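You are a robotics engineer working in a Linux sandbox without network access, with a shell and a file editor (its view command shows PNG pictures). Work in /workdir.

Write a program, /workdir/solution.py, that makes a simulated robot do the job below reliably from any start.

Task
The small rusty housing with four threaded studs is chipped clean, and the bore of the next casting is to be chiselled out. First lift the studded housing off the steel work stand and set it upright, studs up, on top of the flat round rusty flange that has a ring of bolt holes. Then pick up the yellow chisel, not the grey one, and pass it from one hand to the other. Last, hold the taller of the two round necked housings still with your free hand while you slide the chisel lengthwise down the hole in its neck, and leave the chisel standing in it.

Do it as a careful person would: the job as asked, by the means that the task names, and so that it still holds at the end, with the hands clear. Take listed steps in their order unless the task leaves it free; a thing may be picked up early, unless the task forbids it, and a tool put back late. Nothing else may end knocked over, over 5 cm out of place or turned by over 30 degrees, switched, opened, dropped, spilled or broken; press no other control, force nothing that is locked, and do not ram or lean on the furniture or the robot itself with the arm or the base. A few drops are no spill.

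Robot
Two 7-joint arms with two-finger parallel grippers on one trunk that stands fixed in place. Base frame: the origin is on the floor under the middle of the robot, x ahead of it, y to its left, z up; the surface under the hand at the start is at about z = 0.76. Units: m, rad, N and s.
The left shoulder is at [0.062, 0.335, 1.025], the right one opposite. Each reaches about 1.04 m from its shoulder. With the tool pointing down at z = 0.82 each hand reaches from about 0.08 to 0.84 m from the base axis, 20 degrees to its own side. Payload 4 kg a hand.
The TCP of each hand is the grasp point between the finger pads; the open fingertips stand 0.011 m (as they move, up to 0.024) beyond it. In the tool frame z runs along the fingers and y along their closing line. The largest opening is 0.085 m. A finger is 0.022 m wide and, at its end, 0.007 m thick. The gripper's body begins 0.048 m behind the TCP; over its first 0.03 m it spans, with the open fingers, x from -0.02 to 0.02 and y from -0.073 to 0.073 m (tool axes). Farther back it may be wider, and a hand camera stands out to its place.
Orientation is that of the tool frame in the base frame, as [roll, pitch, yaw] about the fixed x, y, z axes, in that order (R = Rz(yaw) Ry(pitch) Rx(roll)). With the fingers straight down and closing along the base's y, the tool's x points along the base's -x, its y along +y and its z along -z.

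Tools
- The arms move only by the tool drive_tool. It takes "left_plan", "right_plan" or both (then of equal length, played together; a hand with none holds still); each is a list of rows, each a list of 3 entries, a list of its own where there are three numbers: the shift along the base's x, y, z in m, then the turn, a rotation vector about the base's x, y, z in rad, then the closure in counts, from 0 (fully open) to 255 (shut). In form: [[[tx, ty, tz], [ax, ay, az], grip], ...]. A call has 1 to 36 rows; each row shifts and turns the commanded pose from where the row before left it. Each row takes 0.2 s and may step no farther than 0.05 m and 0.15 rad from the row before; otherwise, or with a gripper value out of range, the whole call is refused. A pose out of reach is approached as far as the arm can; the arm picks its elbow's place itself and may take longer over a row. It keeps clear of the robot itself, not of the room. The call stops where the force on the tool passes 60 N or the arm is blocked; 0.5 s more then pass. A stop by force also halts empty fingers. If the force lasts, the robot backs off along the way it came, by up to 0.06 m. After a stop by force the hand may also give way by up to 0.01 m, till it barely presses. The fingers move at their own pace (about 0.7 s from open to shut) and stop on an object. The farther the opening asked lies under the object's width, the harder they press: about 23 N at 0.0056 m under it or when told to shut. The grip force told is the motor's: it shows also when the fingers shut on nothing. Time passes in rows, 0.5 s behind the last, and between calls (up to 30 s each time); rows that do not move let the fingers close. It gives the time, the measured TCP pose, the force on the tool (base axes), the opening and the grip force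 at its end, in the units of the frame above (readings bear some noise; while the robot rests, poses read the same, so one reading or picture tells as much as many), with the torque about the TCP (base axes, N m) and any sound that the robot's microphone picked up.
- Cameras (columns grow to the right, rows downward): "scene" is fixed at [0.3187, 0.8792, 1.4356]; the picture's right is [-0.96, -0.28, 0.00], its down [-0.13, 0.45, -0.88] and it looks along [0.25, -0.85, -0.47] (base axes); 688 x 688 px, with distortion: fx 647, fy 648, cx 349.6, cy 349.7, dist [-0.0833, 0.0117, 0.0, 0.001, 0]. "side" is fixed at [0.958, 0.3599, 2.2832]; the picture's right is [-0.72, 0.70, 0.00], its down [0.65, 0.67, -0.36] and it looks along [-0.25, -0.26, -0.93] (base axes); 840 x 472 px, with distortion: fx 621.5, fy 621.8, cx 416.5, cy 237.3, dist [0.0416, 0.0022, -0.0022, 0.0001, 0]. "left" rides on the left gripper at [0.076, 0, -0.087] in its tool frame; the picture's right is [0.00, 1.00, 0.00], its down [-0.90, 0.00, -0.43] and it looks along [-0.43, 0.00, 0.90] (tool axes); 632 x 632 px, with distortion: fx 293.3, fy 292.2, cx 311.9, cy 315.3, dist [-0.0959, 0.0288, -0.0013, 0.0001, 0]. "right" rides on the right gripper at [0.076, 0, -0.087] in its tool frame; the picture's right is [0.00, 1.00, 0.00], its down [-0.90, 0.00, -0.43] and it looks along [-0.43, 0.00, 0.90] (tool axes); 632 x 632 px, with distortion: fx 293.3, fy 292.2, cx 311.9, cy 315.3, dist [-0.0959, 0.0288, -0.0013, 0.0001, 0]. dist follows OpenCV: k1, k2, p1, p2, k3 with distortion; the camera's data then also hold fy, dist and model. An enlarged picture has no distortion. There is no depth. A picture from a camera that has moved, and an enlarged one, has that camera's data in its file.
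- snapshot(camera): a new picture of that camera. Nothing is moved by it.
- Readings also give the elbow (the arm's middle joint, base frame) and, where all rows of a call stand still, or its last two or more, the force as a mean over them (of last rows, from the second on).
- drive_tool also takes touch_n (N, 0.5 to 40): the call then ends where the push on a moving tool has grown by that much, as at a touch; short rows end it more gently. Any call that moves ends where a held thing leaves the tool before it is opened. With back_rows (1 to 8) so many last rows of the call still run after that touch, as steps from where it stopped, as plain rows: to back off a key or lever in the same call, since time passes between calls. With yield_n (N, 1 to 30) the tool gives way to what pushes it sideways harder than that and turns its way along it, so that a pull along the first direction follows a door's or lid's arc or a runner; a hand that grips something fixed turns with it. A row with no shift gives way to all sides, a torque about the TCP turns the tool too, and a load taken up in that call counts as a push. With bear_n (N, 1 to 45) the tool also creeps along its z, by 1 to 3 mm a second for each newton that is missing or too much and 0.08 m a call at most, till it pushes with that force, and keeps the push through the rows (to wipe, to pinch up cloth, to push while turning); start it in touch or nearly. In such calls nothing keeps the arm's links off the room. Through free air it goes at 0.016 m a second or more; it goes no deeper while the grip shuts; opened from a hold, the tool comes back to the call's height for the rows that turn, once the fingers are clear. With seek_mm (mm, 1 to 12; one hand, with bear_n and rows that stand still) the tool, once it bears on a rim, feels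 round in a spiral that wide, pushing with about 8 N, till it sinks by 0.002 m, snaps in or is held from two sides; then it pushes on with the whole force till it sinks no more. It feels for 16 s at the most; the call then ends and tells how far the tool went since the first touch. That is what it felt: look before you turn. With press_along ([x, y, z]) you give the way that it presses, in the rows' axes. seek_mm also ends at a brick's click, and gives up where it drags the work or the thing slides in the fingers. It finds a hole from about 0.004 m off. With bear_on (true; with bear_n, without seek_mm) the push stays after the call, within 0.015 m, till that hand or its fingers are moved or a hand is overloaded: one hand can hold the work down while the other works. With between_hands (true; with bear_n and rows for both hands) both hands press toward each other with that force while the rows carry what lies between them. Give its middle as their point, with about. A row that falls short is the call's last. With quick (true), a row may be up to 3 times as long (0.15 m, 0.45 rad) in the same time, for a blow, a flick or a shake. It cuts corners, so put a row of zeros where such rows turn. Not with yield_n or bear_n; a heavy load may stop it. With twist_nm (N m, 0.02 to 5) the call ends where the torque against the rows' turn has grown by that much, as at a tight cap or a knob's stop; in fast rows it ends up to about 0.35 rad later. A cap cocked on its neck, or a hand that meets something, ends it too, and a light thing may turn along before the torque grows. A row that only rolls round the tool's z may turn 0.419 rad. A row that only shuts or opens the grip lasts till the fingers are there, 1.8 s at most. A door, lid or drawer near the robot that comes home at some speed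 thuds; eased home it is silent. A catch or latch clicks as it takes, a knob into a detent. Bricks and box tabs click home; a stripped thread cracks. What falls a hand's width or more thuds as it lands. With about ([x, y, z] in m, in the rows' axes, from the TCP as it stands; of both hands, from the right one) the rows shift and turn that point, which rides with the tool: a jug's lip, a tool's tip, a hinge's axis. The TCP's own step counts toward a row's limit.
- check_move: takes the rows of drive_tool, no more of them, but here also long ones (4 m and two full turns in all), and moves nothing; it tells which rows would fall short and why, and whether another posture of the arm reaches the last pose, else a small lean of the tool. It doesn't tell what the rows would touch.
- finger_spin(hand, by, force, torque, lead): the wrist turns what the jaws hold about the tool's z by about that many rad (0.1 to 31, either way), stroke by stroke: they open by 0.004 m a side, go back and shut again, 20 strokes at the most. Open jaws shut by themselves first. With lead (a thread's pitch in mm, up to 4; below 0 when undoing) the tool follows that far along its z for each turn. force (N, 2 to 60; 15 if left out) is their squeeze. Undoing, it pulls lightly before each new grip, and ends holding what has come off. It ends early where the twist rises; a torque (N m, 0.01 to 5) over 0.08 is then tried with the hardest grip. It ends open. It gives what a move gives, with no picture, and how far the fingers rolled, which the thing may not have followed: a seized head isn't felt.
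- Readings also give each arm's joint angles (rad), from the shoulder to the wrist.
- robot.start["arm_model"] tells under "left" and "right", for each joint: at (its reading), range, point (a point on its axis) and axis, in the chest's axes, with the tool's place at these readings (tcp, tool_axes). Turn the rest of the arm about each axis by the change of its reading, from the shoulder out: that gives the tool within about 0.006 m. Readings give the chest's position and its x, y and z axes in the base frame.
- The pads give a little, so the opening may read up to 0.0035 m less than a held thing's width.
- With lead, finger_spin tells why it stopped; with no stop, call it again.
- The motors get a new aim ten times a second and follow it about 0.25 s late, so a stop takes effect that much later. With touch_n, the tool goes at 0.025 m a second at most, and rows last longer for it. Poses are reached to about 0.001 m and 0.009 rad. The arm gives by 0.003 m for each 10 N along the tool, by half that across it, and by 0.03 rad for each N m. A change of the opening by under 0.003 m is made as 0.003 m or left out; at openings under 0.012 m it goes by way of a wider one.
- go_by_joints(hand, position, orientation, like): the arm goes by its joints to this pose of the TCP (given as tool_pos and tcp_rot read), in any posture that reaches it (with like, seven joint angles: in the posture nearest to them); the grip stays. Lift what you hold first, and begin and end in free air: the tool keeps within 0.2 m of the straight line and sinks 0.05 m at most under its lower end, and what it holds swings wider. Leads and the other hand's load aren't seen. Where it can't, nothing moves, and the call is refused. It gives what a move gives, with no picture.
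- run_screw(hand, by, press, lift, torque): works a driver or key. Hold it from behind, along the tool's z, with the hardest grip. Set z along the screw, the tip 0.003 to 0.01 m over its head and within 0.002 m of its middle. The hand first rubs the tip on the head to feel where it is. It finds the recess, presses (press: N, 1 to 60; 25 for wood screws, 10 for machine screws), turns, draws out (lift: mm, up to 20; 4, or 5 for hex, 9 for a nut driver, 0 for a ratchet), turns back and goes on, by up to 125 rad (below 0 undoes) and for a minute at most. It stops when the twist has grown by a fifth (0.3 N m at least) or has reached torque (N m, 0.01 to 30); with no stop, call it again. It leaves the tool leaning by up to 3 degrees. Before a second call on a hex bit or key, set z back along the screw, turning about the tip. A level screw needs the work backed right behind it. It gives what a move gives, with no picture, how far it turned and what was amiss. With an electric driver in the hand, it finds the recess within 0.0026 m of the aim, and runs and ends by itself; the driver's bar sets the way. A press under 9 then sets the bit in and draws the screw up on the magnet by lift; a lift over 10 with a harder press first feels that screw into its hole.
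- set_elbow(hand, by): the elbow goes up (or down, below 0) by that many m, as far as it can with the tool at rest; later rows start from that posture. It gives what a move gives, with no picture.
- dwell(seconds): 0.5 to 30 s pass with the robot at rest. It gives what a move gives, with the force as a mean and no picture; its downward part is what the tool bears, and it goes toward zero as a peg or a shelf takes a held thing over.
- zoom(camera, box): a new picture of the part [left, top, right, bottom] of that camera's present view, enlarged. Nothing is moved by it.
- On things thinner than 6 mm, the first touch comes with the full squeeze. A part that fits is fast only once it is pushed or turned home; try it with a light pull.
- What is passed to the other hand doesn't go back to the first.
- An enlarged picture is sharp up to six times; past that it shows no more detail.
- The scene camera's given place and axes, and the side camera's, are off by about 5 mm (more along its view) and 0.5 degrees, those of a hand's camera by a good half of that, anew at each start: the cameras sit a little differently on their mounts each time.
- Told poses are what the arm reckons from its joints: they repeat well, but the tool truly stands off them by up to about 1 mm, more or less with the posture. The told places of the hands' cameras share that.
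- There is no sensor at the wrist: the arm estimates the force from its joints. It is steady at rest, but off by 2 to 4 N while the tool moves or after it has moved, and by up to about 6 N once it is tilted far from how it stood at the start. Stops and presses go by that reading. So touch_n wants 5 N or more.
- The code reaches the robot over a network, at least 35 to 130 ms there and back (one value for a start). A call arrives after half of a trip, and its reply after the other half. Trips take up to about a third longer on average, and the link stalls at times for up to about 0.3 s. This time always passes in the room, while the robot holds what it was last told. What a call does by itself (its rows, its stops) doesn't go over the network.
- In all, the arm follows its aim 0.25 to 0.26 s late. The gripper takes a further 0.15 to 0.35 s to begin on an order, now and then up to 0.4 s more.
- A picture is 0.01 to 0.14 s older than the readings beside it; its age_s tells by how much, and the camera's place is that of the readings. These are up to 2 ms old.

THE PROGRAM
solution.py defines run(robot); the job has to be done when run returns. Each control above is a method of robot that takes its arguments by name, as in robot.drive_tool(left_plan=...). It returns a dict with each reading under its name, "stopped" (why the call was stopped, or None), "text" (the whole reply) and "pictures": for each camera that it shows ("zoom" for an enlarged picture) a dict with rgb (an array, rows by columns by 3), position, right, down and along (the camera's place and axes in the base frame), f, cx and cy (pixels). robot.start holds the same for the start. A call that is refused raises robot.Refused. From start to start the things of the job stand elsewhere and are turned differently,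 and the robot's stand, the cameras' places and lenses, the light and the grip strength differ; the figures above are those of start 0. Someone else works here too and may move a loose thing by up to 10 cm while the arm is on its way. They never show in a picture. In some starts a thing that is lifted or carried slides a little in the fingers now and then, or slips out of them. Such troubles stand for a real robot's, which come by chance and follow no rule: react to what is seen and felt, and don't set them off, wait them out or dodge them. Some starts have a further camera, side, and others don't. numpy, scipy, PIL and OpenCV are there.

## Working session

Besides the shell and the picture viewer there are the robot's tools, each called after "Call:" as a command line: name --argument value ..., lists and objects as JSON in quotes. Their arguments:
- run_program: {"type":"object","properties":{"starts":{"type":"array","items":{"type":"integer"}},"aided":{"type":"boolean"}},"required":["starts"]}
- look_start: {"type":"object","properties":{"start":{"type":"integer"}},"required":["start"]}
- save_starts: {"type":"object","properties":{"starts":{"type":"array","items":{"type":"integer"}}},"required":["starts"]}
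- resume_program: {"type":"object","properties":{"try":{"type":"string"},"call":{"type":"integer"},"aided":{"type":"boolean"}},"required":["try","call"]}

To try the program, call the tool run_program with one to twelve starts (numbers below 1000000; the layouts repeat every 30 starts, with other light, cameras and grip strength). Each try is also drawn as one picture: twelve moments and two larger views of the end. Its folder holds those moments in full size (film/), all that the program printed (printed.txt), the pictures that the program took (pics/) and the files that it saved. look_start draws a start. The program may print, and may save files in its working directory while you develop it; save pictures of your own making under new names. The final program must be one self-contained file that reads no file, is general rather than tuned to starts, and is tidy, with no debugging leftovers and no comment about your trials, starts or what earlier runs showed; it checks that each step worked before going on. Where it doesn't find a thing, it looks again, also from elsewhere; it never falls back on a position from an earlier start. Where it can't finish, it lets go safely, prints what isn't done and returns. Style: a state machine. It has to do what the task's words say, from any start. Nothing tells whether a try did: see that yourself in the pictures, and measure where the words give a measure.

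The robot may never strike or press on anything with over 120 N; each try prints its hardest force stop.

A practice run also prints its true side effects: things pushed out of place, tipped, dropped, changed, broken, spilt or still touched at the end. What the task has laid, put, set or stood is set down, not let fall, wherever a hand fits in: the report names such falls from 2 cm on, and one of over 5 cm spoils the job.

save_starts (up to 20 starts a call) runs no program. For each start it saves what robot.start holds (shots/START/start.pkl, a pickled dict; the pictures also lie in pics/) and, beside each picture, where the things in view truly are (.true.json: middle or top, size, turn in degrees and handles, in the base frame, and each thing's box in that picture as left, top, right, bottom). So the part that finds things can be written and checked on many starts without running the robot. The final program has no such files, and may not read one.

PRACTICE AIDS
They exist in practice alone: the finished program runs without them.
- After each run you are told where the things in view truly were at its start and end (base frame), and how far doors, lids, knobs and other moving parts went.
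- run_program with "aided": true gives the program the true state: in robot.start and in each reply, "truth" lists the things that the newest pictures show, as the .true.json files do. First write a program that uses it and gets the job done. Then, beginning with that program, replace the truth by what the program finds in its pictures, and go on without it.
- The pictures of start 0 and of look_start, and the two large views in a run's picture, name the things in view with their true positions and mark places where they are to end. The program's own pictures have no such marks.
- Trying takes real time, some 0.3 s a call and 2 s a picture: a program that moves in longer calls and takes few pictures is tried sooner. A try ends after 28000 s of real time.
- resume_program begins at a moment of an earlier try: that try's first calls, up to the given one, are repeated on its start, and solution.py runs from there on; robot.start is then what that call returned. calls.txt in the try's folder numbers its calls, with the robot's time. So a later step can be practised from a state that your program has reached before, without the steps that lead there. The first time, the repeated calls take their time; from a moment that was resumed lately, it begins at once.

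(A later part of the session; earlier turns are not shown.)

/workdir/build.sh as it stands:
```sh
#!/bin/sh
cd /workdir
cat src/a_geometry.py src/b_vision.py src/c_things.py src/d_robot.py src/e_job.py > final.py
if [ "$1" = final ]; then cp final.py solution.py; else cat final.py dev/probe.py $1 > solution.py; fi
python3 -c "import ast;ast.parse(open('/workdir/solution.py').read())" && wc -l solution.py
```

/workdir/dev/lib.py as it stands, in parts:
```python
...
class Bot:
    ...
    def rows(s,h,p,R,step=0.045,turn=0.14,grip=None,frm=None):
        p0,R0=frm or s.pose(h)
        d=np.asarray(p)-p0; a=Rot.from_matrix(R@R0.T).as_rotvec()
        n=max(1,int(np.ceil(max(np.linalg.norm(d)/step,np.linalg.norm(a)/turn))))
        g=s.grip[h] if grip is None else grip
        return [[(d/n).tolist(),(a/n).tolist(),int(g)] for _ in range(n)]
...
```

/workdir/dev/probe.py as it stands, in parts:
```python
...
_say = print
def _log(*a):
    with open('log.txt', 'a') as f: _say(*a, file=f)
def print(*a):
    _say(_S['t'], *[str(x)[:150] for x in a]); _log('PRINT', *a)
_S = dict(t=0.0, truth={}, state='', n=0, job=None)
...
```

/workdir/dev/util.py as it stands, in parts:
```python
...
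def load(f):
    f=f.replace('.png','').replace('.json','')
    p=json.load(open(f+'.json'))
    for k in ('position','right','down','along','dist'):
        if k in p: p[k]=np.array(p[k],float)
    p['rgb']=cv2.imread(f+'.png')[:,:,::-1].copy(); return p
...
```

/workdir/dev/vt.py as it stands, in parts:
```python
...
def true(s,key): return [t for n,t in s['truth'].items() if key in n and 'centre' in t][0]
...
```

```bash
cd /workdir && ls shots/0/pics | head; python3 - <<'E'
import json,glob
for i in range(30):
    f=sorted(glob.glob(f'shots/{i}/pics/*.true.json'))
    for g in f:
        d=json.load(open(g)); T=d if isinstance(d,list) else d.get('things',d)
        y=[t for t in T if 'yellow' in t['name']]
        if y: print(i,y[0].get('centre'),y[0].get('yaw')); break
E
python3 - <<'E'
import pickle
s=pickle.load(open('/workdir/shots/3/start.pkl','rb')); print(s['left_tool_pos'],s['right_tool_pos'])
s=pickle.load(open('/workdir/shots/33/start.pkl','rb')); print(s['left_tool_pos'],s['right_tool_pos'])
E
./lg 015_start0 '== grip_housing' 120
```

```text
000_left.json
000_left.png
000_left.true.json
000_right.json
000_right.png
000_right.true.json
000_scene.json
000_scene.png
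000_scene.true.json
000_side.json
0 [0.443, -0.293, 0.771] -104.0
1 [0.465, -0.378, 0.771] -3.0
2 [0.493, -0.44, 0.771] 176.0
3 [0.48, -0.324, 0.771] -7.0
4 [0.564, -0.242, 0.771] 172.0
5 [0.512, -0.052, 0.771] 168.0
6 [0.537, -0.222, 0.771] 179.0
7 [0.425, -0.169, 0.771] -116.0
8 [0.493, -0.124, 0.771] 1.0
9 [0.635, -0.084, 0.771] 104.0
10 [0.454, -0.299, 0.771] 130.0
11 [0.505, -0.192, 0.771] 102.0
12 [0.512, 0.007, 0.771] 138.0
13 [0.444, -0.368, 0.771] -62.0
14 [0.451, -0.14, 0.771] -76.0
15 [0.634, -0.106, 0.771] -72.0
16 [0.458, -0.402, 0.771] -75.0
17 [0.505, -0.431, 0.771] 66.0
18 [0.596, -0.052, 0.771] 141.0
19 [0.537, -0.151, 0.771] 162.0
20 [0.46, 0.032, 0.771] -43.0
21 [0.507, -0.259, 0.771] -1.0
22 [0.456, -0.136, 0.771] 48.0
23 [0.534, -0.074, 0.771] 28.0
24 [0.576, -0.165, 0.771] -137.0
25 [0.427, -0.159, 0.771] -67.0
26 [0.497, -0.126, 0.771] -141.0
27 [0.506, -0.208, 0.771] 85.0
28 [0.448, -0.291, 0.771] 91.0
29 [0.505, 0.076, 0.771] -31.0
[0.3555, 0.1248, 1.2028] [0.3293, -0.1831, 1.1998]
[0.3577, 0.1162, 1.1614] [0.3523, -0.1317, 1.161]
== grip_housing
#13 44.3 drive[1] right [0.438,-0.368,1.168] F[1.0,1.5,-1.0] w0.0853  
#14 48.2 go_by right [0.809,-0.031,1.168] F[-1.0,0.0,-0.3] w0.0853  
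#16 52.9 go_by right [0.768,0.055,1.168] F[-2.2,0.6,-1.9] w0.0853  
   find_housing -> [0.877 0.054 1.037] z[0.39 0.1  0.92] s2.34 | true [0.873,0.053,1.022] y-87.0 t25 
#18 58.7 go_by right [0.728,0.014,1.142] F[-1.3,2.1,-0.6] w0.0853  
#19 60.3 drive[1] right [0.728,0.014,1.142] F[-1.9,2.4,-0.5] w0.0255  
#20 61.9 drive[5] right [0.79,0.034,1.072] F[-2.8,-0.8,-0.4] w0.026  
   refine housing [0.882 0.055 1.037] z[0.39 0.1  0.92] s1.66
#22 65.0 drive[11] touch right [0.837,0.048,1.05] F[-2.4,1.9,-0.2] w0.026  
#23 66.2 drive[1] right [0.837,0.048,1.051] F[1.0,2.8,1.7] w0.0088  
== lift_housing
#24 68.8 drive[6] right [0.818,0.042,1.092] F[-2.3,0.8,-9.6] w0.0088  
#25 70.8 drive[5] right [0.761,0.025,1.107] F[-1.6,2.9,-10.7] w0.0088  
#26 72.9 drive[4] right [0.646,-0.01,1.106] F[-0.9,0.9,-10.0] w0.0088  
#27 76.4 go_by right [0.646,-0.01,1.106] F[-1.6,0.4,-12.4] w0.0088  
#28 78.7 go_by right [0.646,-0.01,1.106] F[-3.0,1.1,-10.2] w0.0088  
#29 80.9 go_by right [0.646,-0.01,1.107] F[-2.8,0.9,-9.4] w0.0088  
== set_housing
#30 84.8 drive[16] right [0.607,-0.332,0.989] F[-2.7,-2.1,-10.7] w0.0088  
   find_flange -> [ 0.692 -0.408  0.79 ] z[0. 0. 1.] s1.31 | true [0.693,-0.411,0.775] y-82.0 t0 
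#32 86.8 drive[6] right [0.672,-0.372,0.89] F[-4.4,-5.4,-7.0] w0.0088  
#33 88.2 drive[4] right [0.672,-0.372,0.858] F[-2.8,-3.4,-7.4] w0.0088  
#34 91.7 drive[16] touch right [0.672,-0.371,0.838] F[-3.0,-2.7,-1.9] w0.0088  TOUCH14
#35 93.7 drive[1] right [0.672,-0.371,0.838] F[-2.9,-3.7,1.2] w0.0265  
#36 95.7 drive[3] right [0.646,-0.335,0.838] F[-4.4,-3.8,-0.5] w0.0265  
#37 97.3 drive[5] right [0.634,-0.318,0.997] F[-2.6,-2.8,0.5] w0.0265  
== check_housing
#38 99.1 drive[1] right [0.634,-0.318,0.997] F[-3.1,-2.9,0.2] w0.0853  
#39 100.3 drive[3] right [0.634,-0.319,1.1] F[-3.3,-4.1,-0.8] w0.0853  
#40 107.2 go_by right [0.551,-0.414,1.09] F[-0.5,0.4,-0.6] w0.0853  
#42 113.4 go_by right [0.584,-0.322,1.092] F[-1.0,-1.9,-0.8] w0.0853  
   find_housing -> [ 0.692 -0.409  0.845] z[-0.    0.01  1.  ] s2.25 | true [0.693,-0.41,0.827] y-161.0 t0 
== grip_chisel
#44 121.7 go_by right [0.442,-0.291,1.1] F[0.0,-4.0,1.2] w0.0853  
#45 123.2 drive[1] right [0.443,-0.291,1.1] F[0.0,-4.0,1.1] w0.0445  
#46 125.1 drive[6] right [0.442,-0.292,0.876] F[0.4,-0.4,1.1] w0.0445  
   refind_chisel -> [ 0.443 -0.291  0.771] z[-0.22 -0.97  0.  ] s3.92 | true [0.443,-0.293,0.771] y-104.0 t0 
#48 126.9 drive[3] right [0.443,-0.29,0.825] F[0.8,-1.4,2.7] w0.0445  
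#49 129.2 drive[8] touch right [0.443,-0.291,0.786] F[-1.8,-1.3,1.6] w0.0445  
   refind_chisel -> [ 0.444 -0.29   0.771] z[-0.24 -0.97  0.  ] s3.83 | true [0.443,-0.293,0.771] y-104.0 t0 
   chisel_still_there -> True | true [0.443,-0.293,0.771] y-104.0 t0 
#51 131.2 drive[1] right [0.443,-0.291,0.787] F[-2.4,-1.0,1.5] w0.022  
#52 132.8 drive[5] right [0.444,-0.292,0.857] F[-0.7,-1.5,-3.3] w0.022  
#53 134.0 drive[2] right [0.443,-0.292,0.92] F[0.6,-0.9,-5.4] w0.022  
== raise_chisel
#54 137.1 drive[12] right [0.522,0.033,0.919] F[-0.1,-1.5,-3.5] w0.022  
#55 139.5 go_by right [0.521,0.031,0.92] F[0.0,-1.6,-2.4] w0.022  
#56 143.8 drive[18] right [0.54,0.049,0.948] F[-1.2,2.7,-7.3] w0.022  
== pass_chisel
#57 144.7 drive[1] left [0.455,0.463,1.166] F[1.8,-0.7,-1.4] w0.0853  
#58 150.8 go_by left [0.473,0.138,1.058] F[2.0,0.6,0.5] w0.0853  
   sight_chisel -> True held [(([0.551,0.061,0.948]),([ 0.01, 0.01,-1.  ]),'in tool',([-0.   , 0.   , 0.017]),([-1.  , 0.  , 0.02]))] | true [0.551,0.06,0.947] y91.0 t90
#61 153.0 drive[1] left [0.473,0.138,1.058] F[2.4,0.5,0.1] w0.0505  
#62 154.4 drive[3] left [0.52,0.09,1.038] F[2.3,0.5,0.4] w0.0505  
#63 157.0 drive[10] touch left [0.55,0.06,1.013] F[1.5,-0.1,-0.1] w0.0505  
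#64 158.4 drive[1] left [0.55,0.06,1.013] F[1.0,0.1,0.2] w0.0215  
#65 159.8 drive[1] right [0.54,0.049,0.948] F[-1.1,2.6,-1.6] w0.0605  
#66 161.0 drive[3] right [0.508,0.017,0.948] F[-1.4,3.5,-2.4] w0.0605  
== hold_casting
#67 163.1 drive[3] left [0.55,0.061,1.089] F[1.0,-0.6,-5.8] w0.0215  
#68 167.0 drive[13] left [0.677,0.426,1.09] F[1.3,-0.5,-4.5] w0.0215  
#69 168.2 drive[1] right [0.508,0.017,0.949] F[-2.0,3.2,-2.1] w0.0853  
#70 170.4 drive[8] right [0.669,0.289,1.0] F[-1.0,0.6,-0.2] w0.0853  
   find_mouths -> [0.741 0.362 0.881] z[0. 0. 1.] s2.69 | true [0.744,0.363,0.819] y-65.0 t0 
   sight_chisel -> True held [(([0.677,0.426,1.025]),([-0.01, 0.01,-1.  ]),'in tool',([-0.056,-0.   , 0.032]),([-0.87,-0.  , 0.49]))] | true [0.678,0.425,1.024] y164.0 t90
#72 172.7 drive[6] right [0.701,0.322,0.911] F[-0.3,2.6,-0.2] w0.0853  
#73 174.1 drive[3] right [0.706,0.325,0.859] F[-0.7,2.8,-0.1] w0.0853  
   find_mouths -> [0.742 0.363 0.879] z[0. 0. 1.] s2.57 | true [0.744,0.363,0.819] y-65.0 t0 
#75 176.9 drive[10] touch right [0.739,0.359,0.858] F[-2.2,2.3,-1.0] w0.0853  
#76 179.6 drive[1] right [0.738,0.359,0.857] F[-0.9,2.0,-1.5] w0.0635  
== insert_chisel
   find_mouths -> [0.743 0.362 0.879] z[0. 0. 1.] s2.28 | true [0.743,0.363,0.819] y-65.0 t0 
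#78 181.8 drive[5] left [0.743,0.363,1.087] F[1.4,1.0,-5.1] w0.0215  
#79 184.1 drive[6] touch left [0.741,0.363,1.047] F[1.2,0.2,-4.2] w0.0215  
   chisel_beside_mouth -> False held [(([0.741,0.363,0.982]),([-0., 0.,-1.]),'in tool',([-0.056,-0.   , 0.032]),([-0.87,-0.  , 0.49]))] | true [0.743,0.362,0.98] y-137.0 t90
#81 189.3 drive[22] touch left [0.742,0.362,0.939] F[2.0,0.4,-4.7] w0.0215  
   chisel_beside_mouth -> False held [(([0.742,0.362,0.874]),([-0., 0.,-1.]),'in tool',([-0.056,-0.   , 0.032]),([-0.87,-0.  , 0.49]))] | true [0.743,0.362,0.873] y-139.0 t90
== let_go
#83 192.4 drive[21] touch left [0.742,0.363,0.924] F[3.0,0.1,-2.7] w0.0215  TOUCH11
#84 193.9 drive[21] touch left [0.742,0.362,0.924] F[1.4,0.8,-1.8] w0.0215  TOUCH4
#85 196.1 drive[1] left [0.742,0.363,0.923] F[1.8,0.6,-0.1] w0.05  
#86 197.9 drive[6] left [0.667,0.436,0.982] F[1.7,-0.5,-1.0] w0.05  
#87 199.8 drive[1] right [0.739,0.359,0.856] F[0.2,3.4,-0.9] w0.0853  
#88 201.1 drive[3] right [0.703,0.324,0.857] F[-0.6,3.3,-2.6] w0.0853  
#89 202.8 drive[5] right [0.657,0.278,0.986] F[-2.3,3.3,-1.1] w0.0853  
== check_chisel
#90 204.2 drive[1] left [0.667,0.436,0.983] F[1.7,-0.6,-0.5] w0.0853  
   chisel_stands_in_bore -> True held [] | true [0.739,0.357,0.858] y46.0 t94
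PRINT The job is done.
```

```bash
cd /workdir && cat > dev/mkinject.py <<'E'
# usage: mkinject.py START:state:n:fraction[,state:n:fraction...] ...   -> dev/inject.py
import sys,json,glob
plan={}
for a in sys.argv[1:]:
    i,rest=a.split(':',1)
    for g in sorted(glob.glob(f'/workdir/shots/{int(i)%30}/pics/*.true.json')):
        d=json.load(open(g)); T=d if isinstance(d,list) else d.get('things',d)
        y=[t for t in T if 'yellow' in t['name']]
        if y: break
    plan[tuple(y[0]['centre'][:2])]=[(s.split(':')[0],int(s.split(':')[1]),float(s.split(':')[2])) for s in rest.split(',')]
open('/workdir/dev/inject.py','w').write(f'''
# practice only: let the load go at chosen moments, to exercise the recovery
_PLAN = {plan!r}
class _Clumsy:
    def __init__(s, real):
        s.real, s.start, s.Refused, s.count, s.mark = real, real.start, real.Refused, 0, None
        y = [t for t in real.start['truth'] if 'yellow' in t['name']][0]['centre']
        s.todo = list(min(_PLAN.items(), key=lambda kv: np.hypot(kv[0][0] - y[0], kv[0][1] - y[1]))[1])
    def __getattr__(s, name): return getattr(s.real, name)
    def drive_tool(s, **k):
        h = 'left' if 'left_plan' in k else 'right'; rows = k[h + '_plan']
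        arm = [a for a in _S['job'].rig.arms if a.side == h][0]
        if s.mark != len(_S['path']): s.mark, s.count = len(_S['path']), 0
        if s.todo and arm.load and _S['state'] == s.todo[0][0] and any(rows[0][0] + rows[0][1]):
            s.count += 1
            if s.count == s.todo[0][1]:
                f = s.todo.pop(0)[2]; n = max(1, int(len(rows) * f))
                r = s.real.drive_tool(**{{h + '_plan': rows[:n]}})
                _say('INJECT', _S['state'], h, r[h + '_tool_pos']); _log('INJECT')
                s.real.drive_tool(**{{h + '_plan': [[[0, 0, 0], [0, 0, 0], int(255 * (1 - (arm.opening + 0.014) / 0.085))]]}})
                s.real.dwell(seconds=1.0); _S['n'] += 3
                return s.real.drive_tool(**{{h + '_plan': [[[0, 0, 0], [0, 0, 0], 255]]}})
        return s.real.drive_tool(**k)
_run2 = run
def run(robot): _run2(_Clumsy(robot))
''')
E
python3 dev/mkinject.py 1:set_housing:1:0.3 2:set_housing:1:0.6 3:set_housing:1:0.95 4:set_housing:2:0.6 5:set_housing:3:0.5 7:lift_housing:3:0.9 8:lift_housing:2:0.5 9:lift_housing:1:0.9 && ./build.sh dev/inject.py
```

```text
1439 solution.py
```

Call:
run_program --starts '[1,2,3,4,5,7,8,9]' --aided true

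```text
start 1: the program ran to its end; ended at 215 s after 99 calls; force stops 0; side effects: none; picture: runs/016_start1/film.png
truly, at the start (base frame, m): studded suction housing middle [0.873, 0.053, 1.022], turned -87.0 degrees; adapter flange middle [0.693, -0.411, 0.775], turned -82.0 degrees; yellow cold chisel middle [0.465, -0.378, 0.771], turned -3.0 degrees; tall bearing housing middle [0.744, 0.363, 0.819], turned -65.0 degrees; tall housing bush top [0.744, 0.363, 0.76], turned -90.0 degrees
truly, at the end (base frame, m): studded suction housing middle [0.697, -0.413, 0.827], turned -150.0 degrees; adapter flange middle [0.693, -0.411, 0.775], turned -82.0 degrees; yellow cold chisel middle [0.745, 0.363, 0.858], turned 44.0 degrees; tall bearing housing middle [0.743, 0.363, 0.819], turned -67.0 degrees; tall housing bush top [0.743, 0.363, 0.76], turned -92.0 degrees; scale flake middle [0.806, 0.182, 0.967], turned -70.0 degrees; short bearing housing middle [0.605, 0.411, 0.794], turned -43.0 degrees; scale flake middle [0.848, 0.188, 0.967], turned 20.0 degrees; steel work stand middle [0.87, 0.092, 0.892], turned -75.0 degrees; rust flake middle [0.551, 0.669, 0.762], turned 103.0 degrees; rust flake middle [1.013, 0.314, 0.762], turned 87.0 degrees
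truly, parts that move: lattice gate turns from 32 (shut) to -35 (open) degrees: 0 at the start, 0 to 0 on the way, 0 at the end; slatted gate leaf turns from 0 (shut) to 170 (open) degrees: 0 at the start, 0 to 0 on the way, 0 at the end
INJECT set_housing right [0.6336, -0.1069, 1.0717]
140.8 OUT OF REACH raise_chisel
214.4 The job is done.

start 2: the program ran to its end; ended at 207 s after 96 calls; force stops 0; side effects: none; picture: runs/016_start2/film.png
truly, at the start (base frame, m): studded suction housing middle [0.872, 0.003, 1.022], turned -87.0 degrees; adapter flange middle [0.693, -0.461, 0.775], turned -82.0 degrees; yellow cold chisel middle [0.493, -0.44, 0.771], turned 176.0 degrees; tall bearing housing middle [0.744, 0.313, 0.819], turned -65.0 degrees; tall housing bush top [0.744, 0.313, 0.76], turned -90.0 degrees
truly, at the end (base frame, m): studded suction housing middle [0.697, -0.462, 0.827], turned -150.0 degrees; adapter flange middle [0.693, -0.461, 0.775], turned -82.0 degrees; yellow cold chisel middle [0.743, 0.314, 0.858], turned 33.0 degrees; tall bearing housing middle [0.743, 0.312, 0.819], turned -65.0 degrees; tall housing bush top [0.743, 0.312, 0.76], turned -90.0 degrees; scale flake middle [0.806, 0.132, 0.967], turned -70.0 degrees; scale flake middle [0.848, 0.138, 0.967], turned 20.0 degrees; short bearing housing middle [0.605, 0.361, 0.794], turned -43.0 degrees; steel work stand middle [0.87, 0.042, 0.892], turned -75.0 degrees; rust flake middle [0.551, 0.619, 0.762], turned 103.0 degrees; rust flake middle [1.013, 0.264, 0.762], turned 87.0 degrees
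truly, parts that move: lattice gate turns from 32 (shut) to -35 (open) degrees: 0 at the start, 0 to 0 on the way, 0 at the end; slatted gate leaf turns from 0 (shut) to 170 (open) degrees: 0 at the start, 0 to 0 on the way, 0 at the end
INJECT set_housing right [0.6198, -0.253, 1.039]
206.5 The job is done.

start 3: the program ran to its end; ended at 224 s after 97 calls; force stops 0; side effects: none; picture: runs/016_start3/film.png
truly, at the start (base frame, m): studded suction housing middle [0.872, 0.003, 1.022], turned -87.0 degrees; adapter flange middle [0.693, -0.461, 0.775], turned -82.0 degrees; yellow cold chisel middle [0.48, -0.324, 0.771], turned -7.0 degrees; tall bearing housing middle [0.744, 0.313, 0.819], turned -65.0 degrees; tall housing bush top [0.744, 0.313, 0.76], turned -90.0 degrees
truly, at the end (base frame, m): studded suction housing middle [0.699, -0.466, 0.827], turned -178.0 degrees; adapter flange middle [0.693, -0.461, 0.775], turned -82.0 degrees; yellow cold chisel middle [0.746, 0.318, 0.858], turned -136.0 degrees; tall bearing housing middle [0.742, 0.312, 0.819], turned -67.0 degrees; tall housing bush top [0.742, 0.312, 0.76], turned -92.0 degrees; scale flake middle [0.806, 0.132, 0.967], turned -70.0 degrees; short bearing housing middle [0.605, 0.361, 0.794], turned -43.0 degrees; scale flake middle [0.848, 0.138, 0.967], turned 20.0 degrees; steel work stand middle [0.87, 0.042, 0.892], turned -75.0 degrees; rust flake middle [0.551, 0.619, 0.762], turned 103.0 degrees; rust flake middle [1.013, 0.264, 0.762], turned 87.0 degrees
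truly, parts that move: lattice gate turns from 32 (shut) to -35 (open) degrees: 0 at the start, 0 to 0 on the way, 0 at the end; slatted gate leaf turns from 0 (shut) to 170 (open) degrees: 0 at the start, 0 to 0 on the way, 0 at the end
INJECT set_housing right [0.6385, -0.3454, 0.996]
223.3 The job is done.

start 4: the program ran to its end; ended at 213 s after 96 calls; force stops 0; side effects: none; picture: runs/016_start4/film.png
truly, at the start (base frame, m): studded suction housing middle [0.872, 0.003, 1.022], turned -87.0 degrees; adapter flange middle [0.693, -0.461, 0.775], turned -82.0 degrees; yellow cold chisel middle [0.564, -0.242, 0.771], turned 172.0 degrees; tall bearing housing middle [0.744, 0.313, 0.819], turned -65.0 degrees; tall housing bush top [0.744, 0.313, 0.76], turned -90.0 degrees
truly, at the end (base frame, m): studded suction housing middle [0.694, -0.463, 0.827], turned -129.0 degrees; adapter flange middle [0.693, -0.461, 0.775], turned -82.0 degrees; yellow cold chisel middle [0.749, 0.317, 0.858], turned -137.0 degrees; tall bearing housing middle [0.743, 0.313, 0.819], turned -65.0 degrees; scale flake middle [0.806, 0.132, 0.967], turned -70.0 degrees; short bearing housing middle [0.605, 0.361, 0.794], turned -43.0 degrees; scale flake middle [0.848, 0.138, 0.967], turned 20.0 degrees; steel work stand middle [0.87, 0.042, 0.892], turned -75.0 degrees; rust flake middle [0.551, 0.619, 0.762], turned 103.0 degrees; rust flake middle [1.013, 0.264, 0.762], turned 87.0 degrees
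truly, parts that move: lattice gate turns from 32 (shut) to -35 (open) degrees: 0 at the start, 0 to 0 on the way, 0 at the end; slatted gate leaf turns from 0 (shut) to 170 (open) degrees: 0 at the start, 0 to 0 on the way, 0 at the end
INJECT set_housing right [0.6465, -0.4378, 0.9294]
212.5 The job is done.

start 5: the program ran to its end; ended at 204 s after 96 calls; force stops 0; side effects: none; picture: runs/016_start5/film.png
truly, at the start (base frame, m): studded suction housing middle [0.873, 0.053, 1.022], turned -87.0 degrees; adapter flange middle [0.693, -0.411, 0.775], turned -82.0 degrees; yellow cold chisel middle [0.512, -0.052, 0.771], turned 168.0 degrees; tall bearing housing middle [0.744, 0.363, 0.819], turned -65.0 degrees; tall housing bush top [0.744, 0.363, 0.76], turned -90.0 degrees
truly, at the end (base frame, m): studded suction housing middle [0.694, -0.413, 0.827], turned -150.0 degrees; adapter flange middle [0.693, -0.411, 0.775], turned -82.0 degrees; yellow cold chisel middle [0.742, 0.365, 0.858], turned 44.0 degrees; tall bearing housing middle [0.742, 0.364, 0.819], turned -65.0 degrees; tall housing bush top [0.742, 0.364, 0.76], turned -90.0 degrees; scale flake middle [0.806, 0.182, 0.967], turned -70.0 degrees; scale flake middle [0.848, 0.188, 0.967], turned 20.0 degrees; short bearing housing middle [0.605, 0.411, 0.794], turned -43.0 degrees; steel work stand middle [0.87, 0.092, 0.892], turned -75.0 degrees; rust flake middle [0.551, 0.669, 0.762], turned 103.0 degrees; rust flake middle [1.013, 0.314, 0.762], turned 87.0 degrees
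truly, parts that move: lattice gate turns from 32 (shut) to -35 (open) degrees: 0 at the start, 0 to 0 on the way, 0 at the end; slatted gate leaf turns from 0 (shut) to 170 (open) degrees: 0 at the start, 0 to 0 on the way, 0 at the end
INJECT set_housing right [0.6675, -0.3769, 0.8791]
204.2 The job is done.

start 7: the program ran to its end; ended at 205 s after 96 calls; force stops 0; side effects: none; picture: runs/016_start7/film.png
truly, at the start (base frame, m): studded suction housing middle [0.873, 0.103, 1.022], turned -87.0 degrees; adapter flange middle [0.693, -0.361, 0.775], turned -82.0 degrees; yellow cold chisel middle [0.425, -0.169, 0.771], turned -116.0 degrees; tall bearing housing middle [0.744, 0.413, 0.819], turned -65.0 degrees; tall housing bush top [0.744, 0.413, 0.76], turned -90.0 degrees
truly, at the end (base frame, m): studded suction housing middle [0.695, -0.363, 0.827], turned -170.0 degrees; adapter flange middle [0.693, -0.361, 0.775], turned -82.0 degrees; yellow cold chisel middle [0.748, 0.417, 0.858], turned -132.0 degrees; tall bearing housing middle [0.742, 0.412, 0.819], turned -68.0 degrees; tall housing bush top [0.742, 0.412, 0.76], turned -93.0 degrees; scale flake middle [0.806, 0.232, 0.967], turned -70.0 degrees; short bearing housing middle [0.605, 0.461, 0.794], turned -43.0 degrees; scale flake middle [0.848, 0.238, 0.967], turned 20.0 degrees; steel work stand middle [0.87, 0.142, 0.892], turned -75.0 degrees; rust flake middle [0.551, 0.719, 0.762], turned 103.0 degrees; rust flake middle [1.013, 0.364, 0.762], turned 87.0 degrees
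truly, parts that move: lattice gate turns from 32 (shut) to -35 (open) degrees: 0 at the start, 0 to 0 on the way, 0 at the end; slatted gate leaf turns from 0 (shut) to 170 (open) degrees: 0 at the start, 0 to 0 on the way, 0 at the end
INJECT lift_housing right [0.6761, 0.0477, 1.1063]
204.3 The job is done.

start 8: the program ran to its end; ended at 216 s after 96 calls; force stops 0; side effects: none; picture: runs/016_start8/film.png
truly, at the start (base frame, m): studded suction housing middle [0.873, 0.053, 1.022], turned -87.0 degrees; adapter flange middle [0.693, -0.411, 0.775], turned -82.0 degrees; yellow cold chisel middle [0.493, -0.124, 0.771], turned 1.0 degrees; tall bearing housing middle [0.744, 0.363, 0.819], turned -65.0 degrees; tall housing bush top [0.744, 0.363, 0.76], turned -90.0 degrees
truly, at the end (base frame, m): studded suction housing middle [0.697, -0.412, 0.827], turned -134.0 degrees; adapter flange middle [0.693, -0.411, 0.775], turned -82.0 degrees; yellow cold chisel middle [0.74, 0.357, 0.858], turned 46.0 degrees; tall bearing housing middle [0.742, 0.364, 0.819], turned -65.0 degrees; tall housing bush top [0.742, 0.364, 0.76], turned -90.0 degrees; scale flake middle [0.806, 0.182, 0.967], turned -70.0 degrees; scale flake middle [0.848, 0.188, 0.967], turned 20.0 degrees; short bearing housing middle [0.605, 0.411, 0.794], turned -43.0 degrees; steel work stand middle [0.87, 0.092, 0.892], turned -75.0 degrees; rust flake middle [0.551, 0.669, 0.762], turned 103.0 degrees; rust flake middle [1.013, 0.314, 0.762], turned 87.0 degrees
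truly, parts that move: lattice gate turns from 32 (shut) to -35 (open) degrees: 0 at the start, 0 to 0 on the way, 0 at the end; slatted gate leaf turns from 0 (shut) to 170 (open) degrees: 0 at the start, 0 to 0 on the way, 0 at the end
INJECT lift_housing right [0.7953, 0.0359, 1.0986]
215.5 The job is done.

start 9: the program ran to its end; ended at 206 s after 96 calls; force stops 0; side effects: none; picture: runs/016_start9/film.png
truly, at the start (base frame, m): studded suction housing middle [0.922, 0.003, 1.022], turned -87.0 degrees; adapter flange middle [0.743, -0.461, 0.775], turned -82.0 degrees; yellow cold chisel middle [0.635, -0.084, 0.771], turned 104.0 degrees; tall bearing housing middle [0.794, 0.313, 0.819], turned -65.0 degrees; tall housing bush top [0.794, 0.313, 0.76], turned -90.0 degrees
truly, at the end (base frame, m): studded suction housing middle [0.754, -0.467, 0.827], turned -152.0 degrees; adapter flange middle [0.743, -0.461, 0.775], turned -82.0 degrees; yellow cold chisel middle [0.789, 0.307, 0.858], turned 40.0 degrees; tall bearing housing middle [0.793, 0.313, 0.819], turned -65.0 degrees; tall housing bush top [0.793, 0.313, 0.76], turned -90.0 degrees; scale flake middle [0.856, 0.132, 0.967], turned -70.0 degrees; short bearing housing middle [0.655, 0.361, 0.794], turned -43.0 degrees; scale flake middle [0.898, 0.138, 0.967], turned 20.0 degrees; steel work stand middle [0.92, 0.042, 0.892], turned -75.0 degrees; rust flake middle [0.601, 0.619, 0.762], turned 103.0 degrees; rust flake middle [1.063, 0.264, 0.762], turned 87.0 degrees
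truly, parts that move: lattice gate turns from 32 (shut) to -35 (open) degrees: 0 at the start, 0 to 0 on the way, 0 at the end; slatted gate leaf turns from 0 (shut) to 170 (open) degrees: 0 at the start, 0 to 0 on the way, 0 at the end
INJECT lift_housing right [0.8741, -0.0064, 1.0845]
206.1 The job is done.
```

```bash
cd /workdir && Q=1 ./lg 016_start1 '== grip_chisel' 30; sed -i 's/(arm.opening + 0.014)/(arm.opening + 0.024)/; s/seconds=1.0/seconds=2.0/' dev/mkinject.py; python3 dev/mkinject.py 1:set_housing:1:0.3 2:set_housing:1:0.6 3:set_housing:1:0.95 4:set_housing:2:0.6 5:set_housing:3:0.5 7:lift_housing:3:0.9 8:lift_housing:2:0.5 9:lift_housing:1:0.9 && ./build.sh dev/inject.py
```

```text
== grip_chisel
#50 123.7 go_by right [0.462,-0.378,1.1] F[0.4,1.4,-1.2] w0.0851 q[-0.1,0.2,0.1,1.4,-0.0,1.5,-3.0]  
#51 125.1 drive[1] right [0.461,-0.378,1.1] F[0.4,1.4,-1.2] w0.0444 q[-0.1,0.2,0.1,1.4,-0.0,1.5,-3.0]  
#52 127.0 drive[6] right [0.461,-0.378,0.876] F[-0.3,2.9,0.3] w0.0444 q[0.0,0.4,0.2,1.9,-0.1,0.8,-3.0]  
   refind_chisel -> [ 0.464 -0.378  0.771] z[ 1.   -0.05 -0.  ] s3.94 | true [0.465,-0.378,0.771] y-3.0 t0 
#54 129.4 drive[3] right [0.465,-0.378,0.826] F[0.6,1.3,-1.2] w0.0444 q[0.1,0.6,0.3,2.0,-0.3,0.7,-2.8]  
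#55 131.7 drive[9] touch right [0.464,-0.379,0.786] F[-1.1,2.6,1.0] w0.0444 q[0.1,0.6,0.3,2.0,-0.3,0.6,-2.7]  
   refind_chisel -> [ 0.463 -0.378  0.771] z[ 1.   -0.04  0.  ] s3.53 | true [0.465,-0.378,0.771] y-3.0 t0 
   chisel_still_there -> True | true [0.465,-0.378,0.771] y-3.0 t0 
#57 133.9 drive[1] right [0.464,-0.378,0.786] F[0.0,4.1,0.9] w0.0221 q[0.1,0.6,0.3,2.0,-0.3,0.6,-2.7]  
#58 135.6 drive[5] right [0.464,-0.379,0.856] F[-1.9,0.5,-6.7] w0.0221 q[0.2,0.5,0.4,1.9,-0.3,0.8,-2.8]  
#59 136.7 drive[2] right [0.464,-0.378,0.92] F[-0.7,1.1,-5.7] w0.0221 q[0.2,0.4,0.4,1.8,-0.2,0.9,-2.9]  
== raise_chisel
#60 140.8 drive[14] right [0.518,0.012,0.92] F[0.4,2.0,-5.8] w0.0221 q[1.2,1.4,2.0,1.2,-1.6,2.1,-3.1] OUT-OF-REACH 
#61 141.9 dwell right [0.519,0.012,0.92] F[0.3,2.1,-5.8] w0.0221 q[1.2,1.4,2.0,1.2,-1.6,2.1,-3.1]  
#62 151.8 go_by right [0.522,0.031,0.92] F[-0.9,2.0,-4.8] w0.0221 q[0.7,0.8,0.0,1.1,-0.0,1.2,0.1]  
#63 155.9 drive[18] right [0.54,0.049,0.947] F[-1.6,5.2,-5.8] w0.0221 q[0.2,1.1,-0.4,2.3,0.3,-1.6,0.4]  
== pass_chisel
#64 157.4 drive[1] left [0.455,0.462,1.166] F[1.4,0.0,-2.5] w0.0851 q[-0.6,-0.2,0.0,1.8,-0.5,1.0,0.6]  
#65 163.2 go_by left [0.472,0.138,1.057] F[1.7,1.7,-4.1] w0.0851 q[-0.1,0.1,-0.1,2.4,1.2,-0.8,-0.6]  
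   sight_chisel -> True held [(([0.55 ,0.06 ,0.948]),([ 0.01, 0.01,-1.  ]),'in tool',([0.001,0.   ,0.015]),([-1.  ,-0.  , 0.02]))] | true [0.551,0.06,0.946] y12.0 t90
#68 165.2 drive[1] left [0.472,0.138,1.057] F[1.6,1.6,-4.2] w0.0504 q[-0.1,0.1,-0.1,2.4,1.2,-0.8,-0.6]  
#69 166.5 drive[3] left [0.518,0.09,1.038] F[1.1,0.6,-3.0] w0.0504 q[0.1,0.2,-0.1,2.3,1.0,-0.6,-0.6]  
#70 169.4 drive[11] touch left [0.55,0.06,1.012] F[2.3,-1.0,-3.7] w0.0504 q[0.2,0.3,-0.1,2.2,0.9,-0.6,-0.5]  
#71 170.7 drive[1] left [0.549,0.06,1.012] F[2.3,0.5,-1.6] w0.0216 q[0.2,0.3,-0.1,2.2,0.9,-0.6,-0.5]  
#72 172.1 drive[1] right [0.54,0.05,0.948] F[-1.7,3.4,-0.6] w0.0605 q[0.2,1.1,-0.4,2.3,0.3,-1.6,0.4]  
#73 173.3 drive[3] right [0.508,0.017,0.948] F[-0.4,2.0,0.4] w0.0605 q[0.2,1.1,-0.4,2.4,0.4,-1.8,0.4]  
== hold_casting
#74 174.6 drive[3] left [0.549,0.06,1.087] F[1.1,-0.3,-8.6] w0.0216 q[0.1,0.2,-0.2,2.1,1.4,-0.4,-1.0]  
#75 178.4 drive[13] left [0.682,0.425,1.085] F[2.1,0.9,-8.6] w0.0216 q[-0.5,0.6,0.1,1.4,2.0,-1.2,-1.2]  
1439 solution.py
```

Call:
run_program --starts '[1,2,3,4,5,7,8,9]' --aided true

```text
start 1: the program ran to its end; ended at 259 s after 116 calls; force stops 0; side effects: none; picture: runs/017_start1/film.png
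truly, at the start (base frame, m): studded suction housing middle [0.873, 0.053, 1.022], turned -87.0 degrees; adapter flange middle [0.693, -0.411, 0.775], turned -82.0 degrees; yellow cold chisel middle [0.465, -0.378, 0.771], turned -3.0 degrees; tall bearing housing middle [0.744, 0.363, 0.819], turned -65.0 degrees; tall housing bush top [0.744, 0.363, 0.76], turned -90.0 degrees
truly, at the end (base frame, m): studded suction housing middle [0.697, -0.413, 0.827], turned -150.0 degrees; adapter flange middle [0.693, -0.411, 0.775], turned -82.0 degrees; yellow cold chisel middle [0.743, 0.364, 0.858], turned 44.0 degrees; tall bearing housing middle [0.742, 0.363, 0.819], turned -66.0 degrees; tall housing bush top [0.742, 0.363, 0.76], turned -91.0 degrees; scale flake middle [0.806, 0.182, 0.967], turned -70.0 degrees; scale flake middle [0.848, 0.188, 0.967], turned 20.0 degrees; short bearing housing middle [0.605, 0.411, 0.794], turned -43.0 degrees; steel work stand middle [0.87, 0.092, 0.892], turned -75.0 degrees; rust flake middle [0.551, 0.669, 0.762], turned 103.0 degrees; rust flake middle [1.013, 0.314, 0.762], turned 87.0 degrees
truly, parts that move: lattice gate turns from 32 (shut) to -35 (open) degrees: 0 at the start, 0 to 0 on the way, 0 at the end; slatted gate leaf turns from 0 (shut) to 170 (open) degrees: 0 at the start, 0 to 0 on the way, 0 at the end
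INJECT set_housing right [0.633, -0.1067, 1.0714]
259.1 The job is done.
repeats {'grip_chisel': 2}

start 2: the program ran to its end; ended at 206 s after 96 calls; force stops 0; side effects: none; picture: runs/017_start2/film.png
truly, at the start (base frame, m): studded suction housing middle [0.872, 0.003, 1.022], turned -87.0 degrees; adapter flange middle [0.693, -0.461, 0.775], turned -82.0 degrees; yellow cold chisel middle [0.493, -0.44, 0.771], turned 176.0 degrees; tall bearing housing middle [0.744, 0.313, 0.819], turned -65.0 degrees; tall housing bush top [0.744, 0.313, 0.76], turned -90.0 degrees
truly, at the end (base frame, m): studded suction housing middle [0.697, -0.461, 0.827], turned -151.0 degrees; adapter flange middle [0.693, -0.461, 0.775], turned -82.0 degrees; yellow cold chisel middle [0.743, 0.314, 0.858], turned 43.0 degrees; tall bearing housing middle [0.743, 0.313, 0.819], turned -65.0 degrees; tall housing bush top [0.743, 0.313, 0.76], turned -90.0 degrees; scale flake middle [0.806, 0.132, 0.967], turned -70.0 degrees; short bearing housing middle [0.605, 0.361, 0.794], turned -43.0 degrees; scale flake middle [0.848, 0.138, 0.967], turned 20.0 degrees; steel work stand middle [0.87, 0.042, 0.892], turned -75.0 degrees; rust flake middle [0.551, 0.619, 0.762], turned 103.0 degrees; rust flake middle [1.013, 0.264, 0.762], turned 87.0 degrees
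truly, parts that move: lattice gate turns from 32 (shut) to -35 (open) degrees: 0 at the start, 0 to 0 on the way, 0 at the end; slatted gate leaf turns from 0 (shut) to 170 (open) degrees: 0 at the start, 0 to 0 on the way, 0 at the end
INJECT set_housing right [0.6227, -0.2534, 1.0382]
205.4 The job is done.

start 3: the program ran to its end; ended at 220 s after 97 calls; force stops 0; side effects: none; picture: runs/017_start3/film.png
truly, at the start (base frame, m): studded suction housing middle [0.872, 0.003, 1.022], turned -87.0 degrees; adapter flange middle [0.693, -0.461, 0.775], turned -82.0 degrees; yellow cold chisel middle [0.48, -0.324, 0.771], turned -7.0 degrees; tall bearing housing middle [0.744, 0.313, 0.819], turned -65.0 degrees; tall housing bush top [0.744, 0.313, 0.76], turned -90.0 degrees
truly, at the end (base frame, m): studded suction housing middle [0.7, -0.465, 0.827], turned -177.0 degrees; adapter flange middle [0.693, -0.461, 0.775], turned -82.0 degrees; yellow cold chisel middle [0.747, 0.318, 0.858], turned -136.0 degrees; tall bearing housing middle [0.742, 0.312, 0.819], turned -65.0 degrees; tall housing bush top [0.742, 0.312, 0.76], turned -90.0 degrees; scale flake middle [0.806, 0.132, 0.967], turned -70.0 degrees; short bearing housing middle [0.605, 0.361, 0.794], turned -43.0 degrees; scale flake middle [0.848, 0.138, 0.967], turned 20.0 degrees; steel work stand middle [0.87, 0.042, 0.892], turned -75.0 degrees; rust flake middle [0.551, 0.619, 0.762], turned 103.0 degrees; rust flake middle [1.013, 0.264, 0.762], turned 87.0 degrees
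truly, parts that move: lattice gate turns from 32 (shut) to -35 (open) degrees: 0 at the start, 0 to 0 on the way, 0 at the end; slatted gate leaf turns from 0 (shut) to 170 (open) degrees: 0 at the start, 0 to 0 on the way, 0 at the end
INJECT set_housing right [0.6356, -0.3462, 0.9937]
219.7 The job is done.

start 4: the program ran to its end; ended at 211 s after 97 calls; force stops 0; side effects: none; picture: runs/017_start4/film.png
truly, at the start (base frame, m): studded suction housing middle [0.872, 0.003, 1.022], turned -87.0 degrees; adapter flange middle [0.693, -0.461, 0.775], turned -82.0 degrees; yellow cold chisel middle [0.564, -0.242, 0.771], turned 172.0 degrees; tall bearing housing middle [0.744, 0.313, 0.819], turned -65.0 degrees; tall housing bush top [0.744, 0.313, 0.76], turned -90.0 degrees
truly, at the end (base frame, m): studded suction housing middle [0.694, -0.463, 0.827], turned -130.0 degrees; adapter flange middle [0.693, -0.461, 0.775], turned -82.0 degrees; yellow cold chisel middle [0.737, 0.307, 0.858], turned 42.0 degrees; tall bearing housing middle [0.743, 0.311, 0.819], turned -65.0 degrees; scale flake middle [0.806, 0.132, 0.967], turned -70.0 degrees; short bearing housing middle [0.605, 0.361, 0.794], turned -43.0 degrees; scale flake middle [0.848, 0.138, 0.967], turned 20.0 degrees; steel work stand middle [0.87, 0.042, 0.892], turned -75.0 degrees; rust flake middle [0.551, 0.619, 0.762], turned 103.0 degrees; rust flake middle [1.013, 0.264, 0.762], turned 87.0 degrees
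truly, parts that move: lattice gate turns from 32 (shut) to -35 (open) degrees: 0 at the start, 0 to 0 on the way, 0 at the end; slatted gate leaf turns from 0 (shut) to 170 (open) degrees: 0 at the start, 0 to 0 on the way, 0 at the end
INJECT set_housing right [0.6457, -0.4346, 0.9288]
210.8 The job is done.

start 5: the program ran to its end; ended at 207 s after 96 calls; force stops 0; side effects: none; picture: runs/017_start5/film.png
truly, at the start (base frame, m): studded suction housing middle [0.873, 0.053, 1.022], turned -87.0 degrees; adapter flange middle [0.693, -0.411, 0.775], turned -82.0 degrees; yellow cold chisel middle [0.512, -0.052, 0.771], turned 168.0 degrees; tall bearing housing middle [0.744, 0.363, 0.819], turned -65.0 degrees; tall housing bush top [0.744, 0.363, 0.76], turned -90.0 degrees
truly, at the end (base frame, m): studded suction housing middle [0.695, -0.412, 0.827], turned -150.0 degrees; adapter flange middle [0.693, -0.411, 0.775], turned -82.0 degrees; yellow cold chisel middle [0.737, 0.358, 0.858], turned 46.0 degrees; tall bearing housing middle [0.743, 0.363, 0.819], turned -66.0 degrees; tall housing bush top [0.743, 0.363, 0.76], turned -91.0 degrees; scale flake middle [0.806, 0.182, 0.967], turned -70.0 degrees; scale flake middle [0.848, 0.188, 0.967], turned 20.0 degrees; short bearing housing middle [0.605, 0.411, 0.794], turned -43.0 degrees; steel work stand middle [0.87, 0.092, 0.892], turned -75.0 degrees; rust flake middle [0.551, 0.669, 0.762], turned 103.0 degrees; rust flake middle [1.013, 0.314, 0.762], turned 87.0 degrees
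truly, parts that move: lattice gate turns from 32 (shut) to -35 (open) degrees: 0 at the start, 0 to 0 on the way, 0 at the end; slatted gate leaf turns from 0 (shut) to 170 (open) degrees: 0 at the start, 0 to 0 on the way, 0 at the end
INJECT set_housing right [0.6672, -0.3777, 0.8737]
206.9 The job is done.

start 7: the program ran to its end; ended at 232 s after 110 calls; force stops 0; side effects: none; picture: runs/017_start7/film.png
truly, at the start (base frame, m): studded suction housing middle [0.873, 0.103, 1.022], turned -87.0 degrees; adapter flange middle [0.693, -0.361, 0.775], turned -82.0 degrees; yellow cold chisel middle [0.425, -0.169, 0.771], turned -116.0 degrees; tall bearing housing middle [0.744, 0.413, 0.819], turned -65.0 degrees; tall housing bush top [0.744, 0.413, 0.76], turned -90.0 degrees
truly, at the end (base frame, m): studded suction housing middle [0.696, -0.362, 0.827], turned -170.0 degrees; adapter flange middle [0.693, -0.361, 0.775], turned -82.0 degrees; yellow cold chisel middle [0.749, 0.416, 0.858], turned -134.0 degrees; tall bearing housing middle [0.742, 0.412, 0.819], turned -68.0 degrees; tall housing bush top [0.742, 0.412, 0.76], turned -93.0 degrees; scale flake middle [0.806, 0.232, 0.967], turned -70.0 degrees; scale flake middle [0.848, 0.238, 0.967], turned 20.0 degrees; short bearing housing middle [0.605, 0.461, 0.794], turned -43.0 degrees; steel work stand middle [0.87, 0.142, 0.892], turned -75.0 degrees; rust flake middle [0.551, 0.719, 0.762], turned 103.0 degrees; rust flake middle [1.013, 0.364, 0.762], turned 87.0 degrees
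truly, parts that move: lattice gate turns from 32 (shut) to -35 (open) degrees: 0 at the start, 0 to 0 on the way, 0 at the end; slatted gate leaf turns from 0 (shut) to 170 (open) degrees: 0 at the start, 0 to 0 on the way, 0 at the end
INJECT lift_housing right [0.6777, 0.0489, 1.106]
231.9 The job is done.
repeats {'grip_chisel': 2}

start 8: the program ran to its end; ended at 215 s after 96 calls; force stops 0; side effects: none; picture: runs/017_start8/film.png
truly, at the start (base frame, m): studded suction housing middle [0.873, 0.053, 1.022], turned -87.0 degrees; adapter flange middle [0.693, -0.411, 0.775], turned -82.0 degrees; yellow cold chisel middle [0.493, -0.124, 0.771], turned 1.0 degrees; tall bearing housing middle [0.744, 0.363, 0.819], turned -65.0 degrees; tall housing bush top [0.744, 0.363, 0.76], turned -90.0 degrees
truly, at the end (base frame, m): studded suction housing middle [0.696, -0.411, 0.827], turned -134.0 degrees; adapter flange middle [0.693, -0.411, 0.775], turned -82.0 degrees; yellow cold chisel middle [0.748, 0.368, 0.858], turned -134.0 degrees; tall bearing housing middle [0.742, 0.363, 0.819], turned -65.0 degrees; tall housing bush top [0.742, 0.363, 0.76], turned -90.0 degrees; scale flake middle [0.806, 0.182, 0.967], turned -70.0 degrees; short bearing housing middle [0.605, 0.411, 0.794], turned -43.0 degrees; scale flake middle [0.848, 0.188, 0.967], turned 20.0 degrees; steel work stand middle [0.87, 0.092, 0.892], turned -75.0 degrees; rust flake middle [0.551, 0.669, 0.762], turned 103.0 degrees; rust flake middle [1.013, 0.314, 0.762], turned 87.0 degrees
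truly, parts that move: lattice gate turns from 32 (shut) to -35 (open) degrees: 0 at the start, 0 to 0 on the way, 0 at the end; slatted gate leaf turns from 0 (shut) to 170 (open) degrees: 0 at the start, 0 to 0 on the way, 0 at the end
INJECT lift_housing right [0.7956, 0.0365, 1.0979]
214.8 The job is done.

start 9: the program ran to its end; ended at 209 s after 96 calls; force stops 0; side effects: none; picture: runs/017_start9/film.png
truly, at the start (base frame, m): studded suction housing middle [0.922, 0.003, 1.022], turned -87.0 degrees; adapter flange middle [0.743, -0.461, 0.775], turned -82.0 degrees; yellow cold chisel middle [0.635, -0.084, 0.771], turned 104.0 degrees; tall bearing housing middle [0.794, 0.313, 0.819], turned -65.0 degrees; tall housing bush top [0.794, 0.313, 0.76], turned -90.0 degrees
truly, at the end (base frame, m): studded suction housing middle [0.752, -0.466, 0.827], turned -152.0 degrees; adapter flange middle [0.743, -0.461, 0.775], turned -82.0 degrees; yellow cold chisel middle [0.79, 0.306, 0.858], turned 42.0 degrees; tall bearing housing middle [0.792, 0.313, 0.819], turned -65.0 degrees; tall housing bush top [0.792, 0.313, 0.76], turned -90.0 degrees; scale flake middle [0.856, 0.132, 0.967], turned -70.0 degrees; short bearing housing middle [0.655, 0.361, 0.794], turned -43.0 degrees; scale flake middle [0.898, 0.138, 0.967], turned 20.0 degrees; steel work stand middle [0.92, 0.042, 0.892], turned -75.0 degrees; rust flake middle [0.601, 0.619, 0.762], turned 103.0 degrees; rust flake middle [1.063, 0.264, 0.762], turned 87.0 degrees
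truly, parts that move: lattice gate turns from 32 (shut) to -35 (open) degrees: 0 at the start, 0 to 0 on the way, 0 at the end; slatted gate leaf turns from 0 (shut) to 170 (open) degrees: 0 at the start, 0 to 0 on the way, 0 at the end
INJECT lift_housing right [0.8733, -0.0064, 1.0839]
208.3 The job is done.
```

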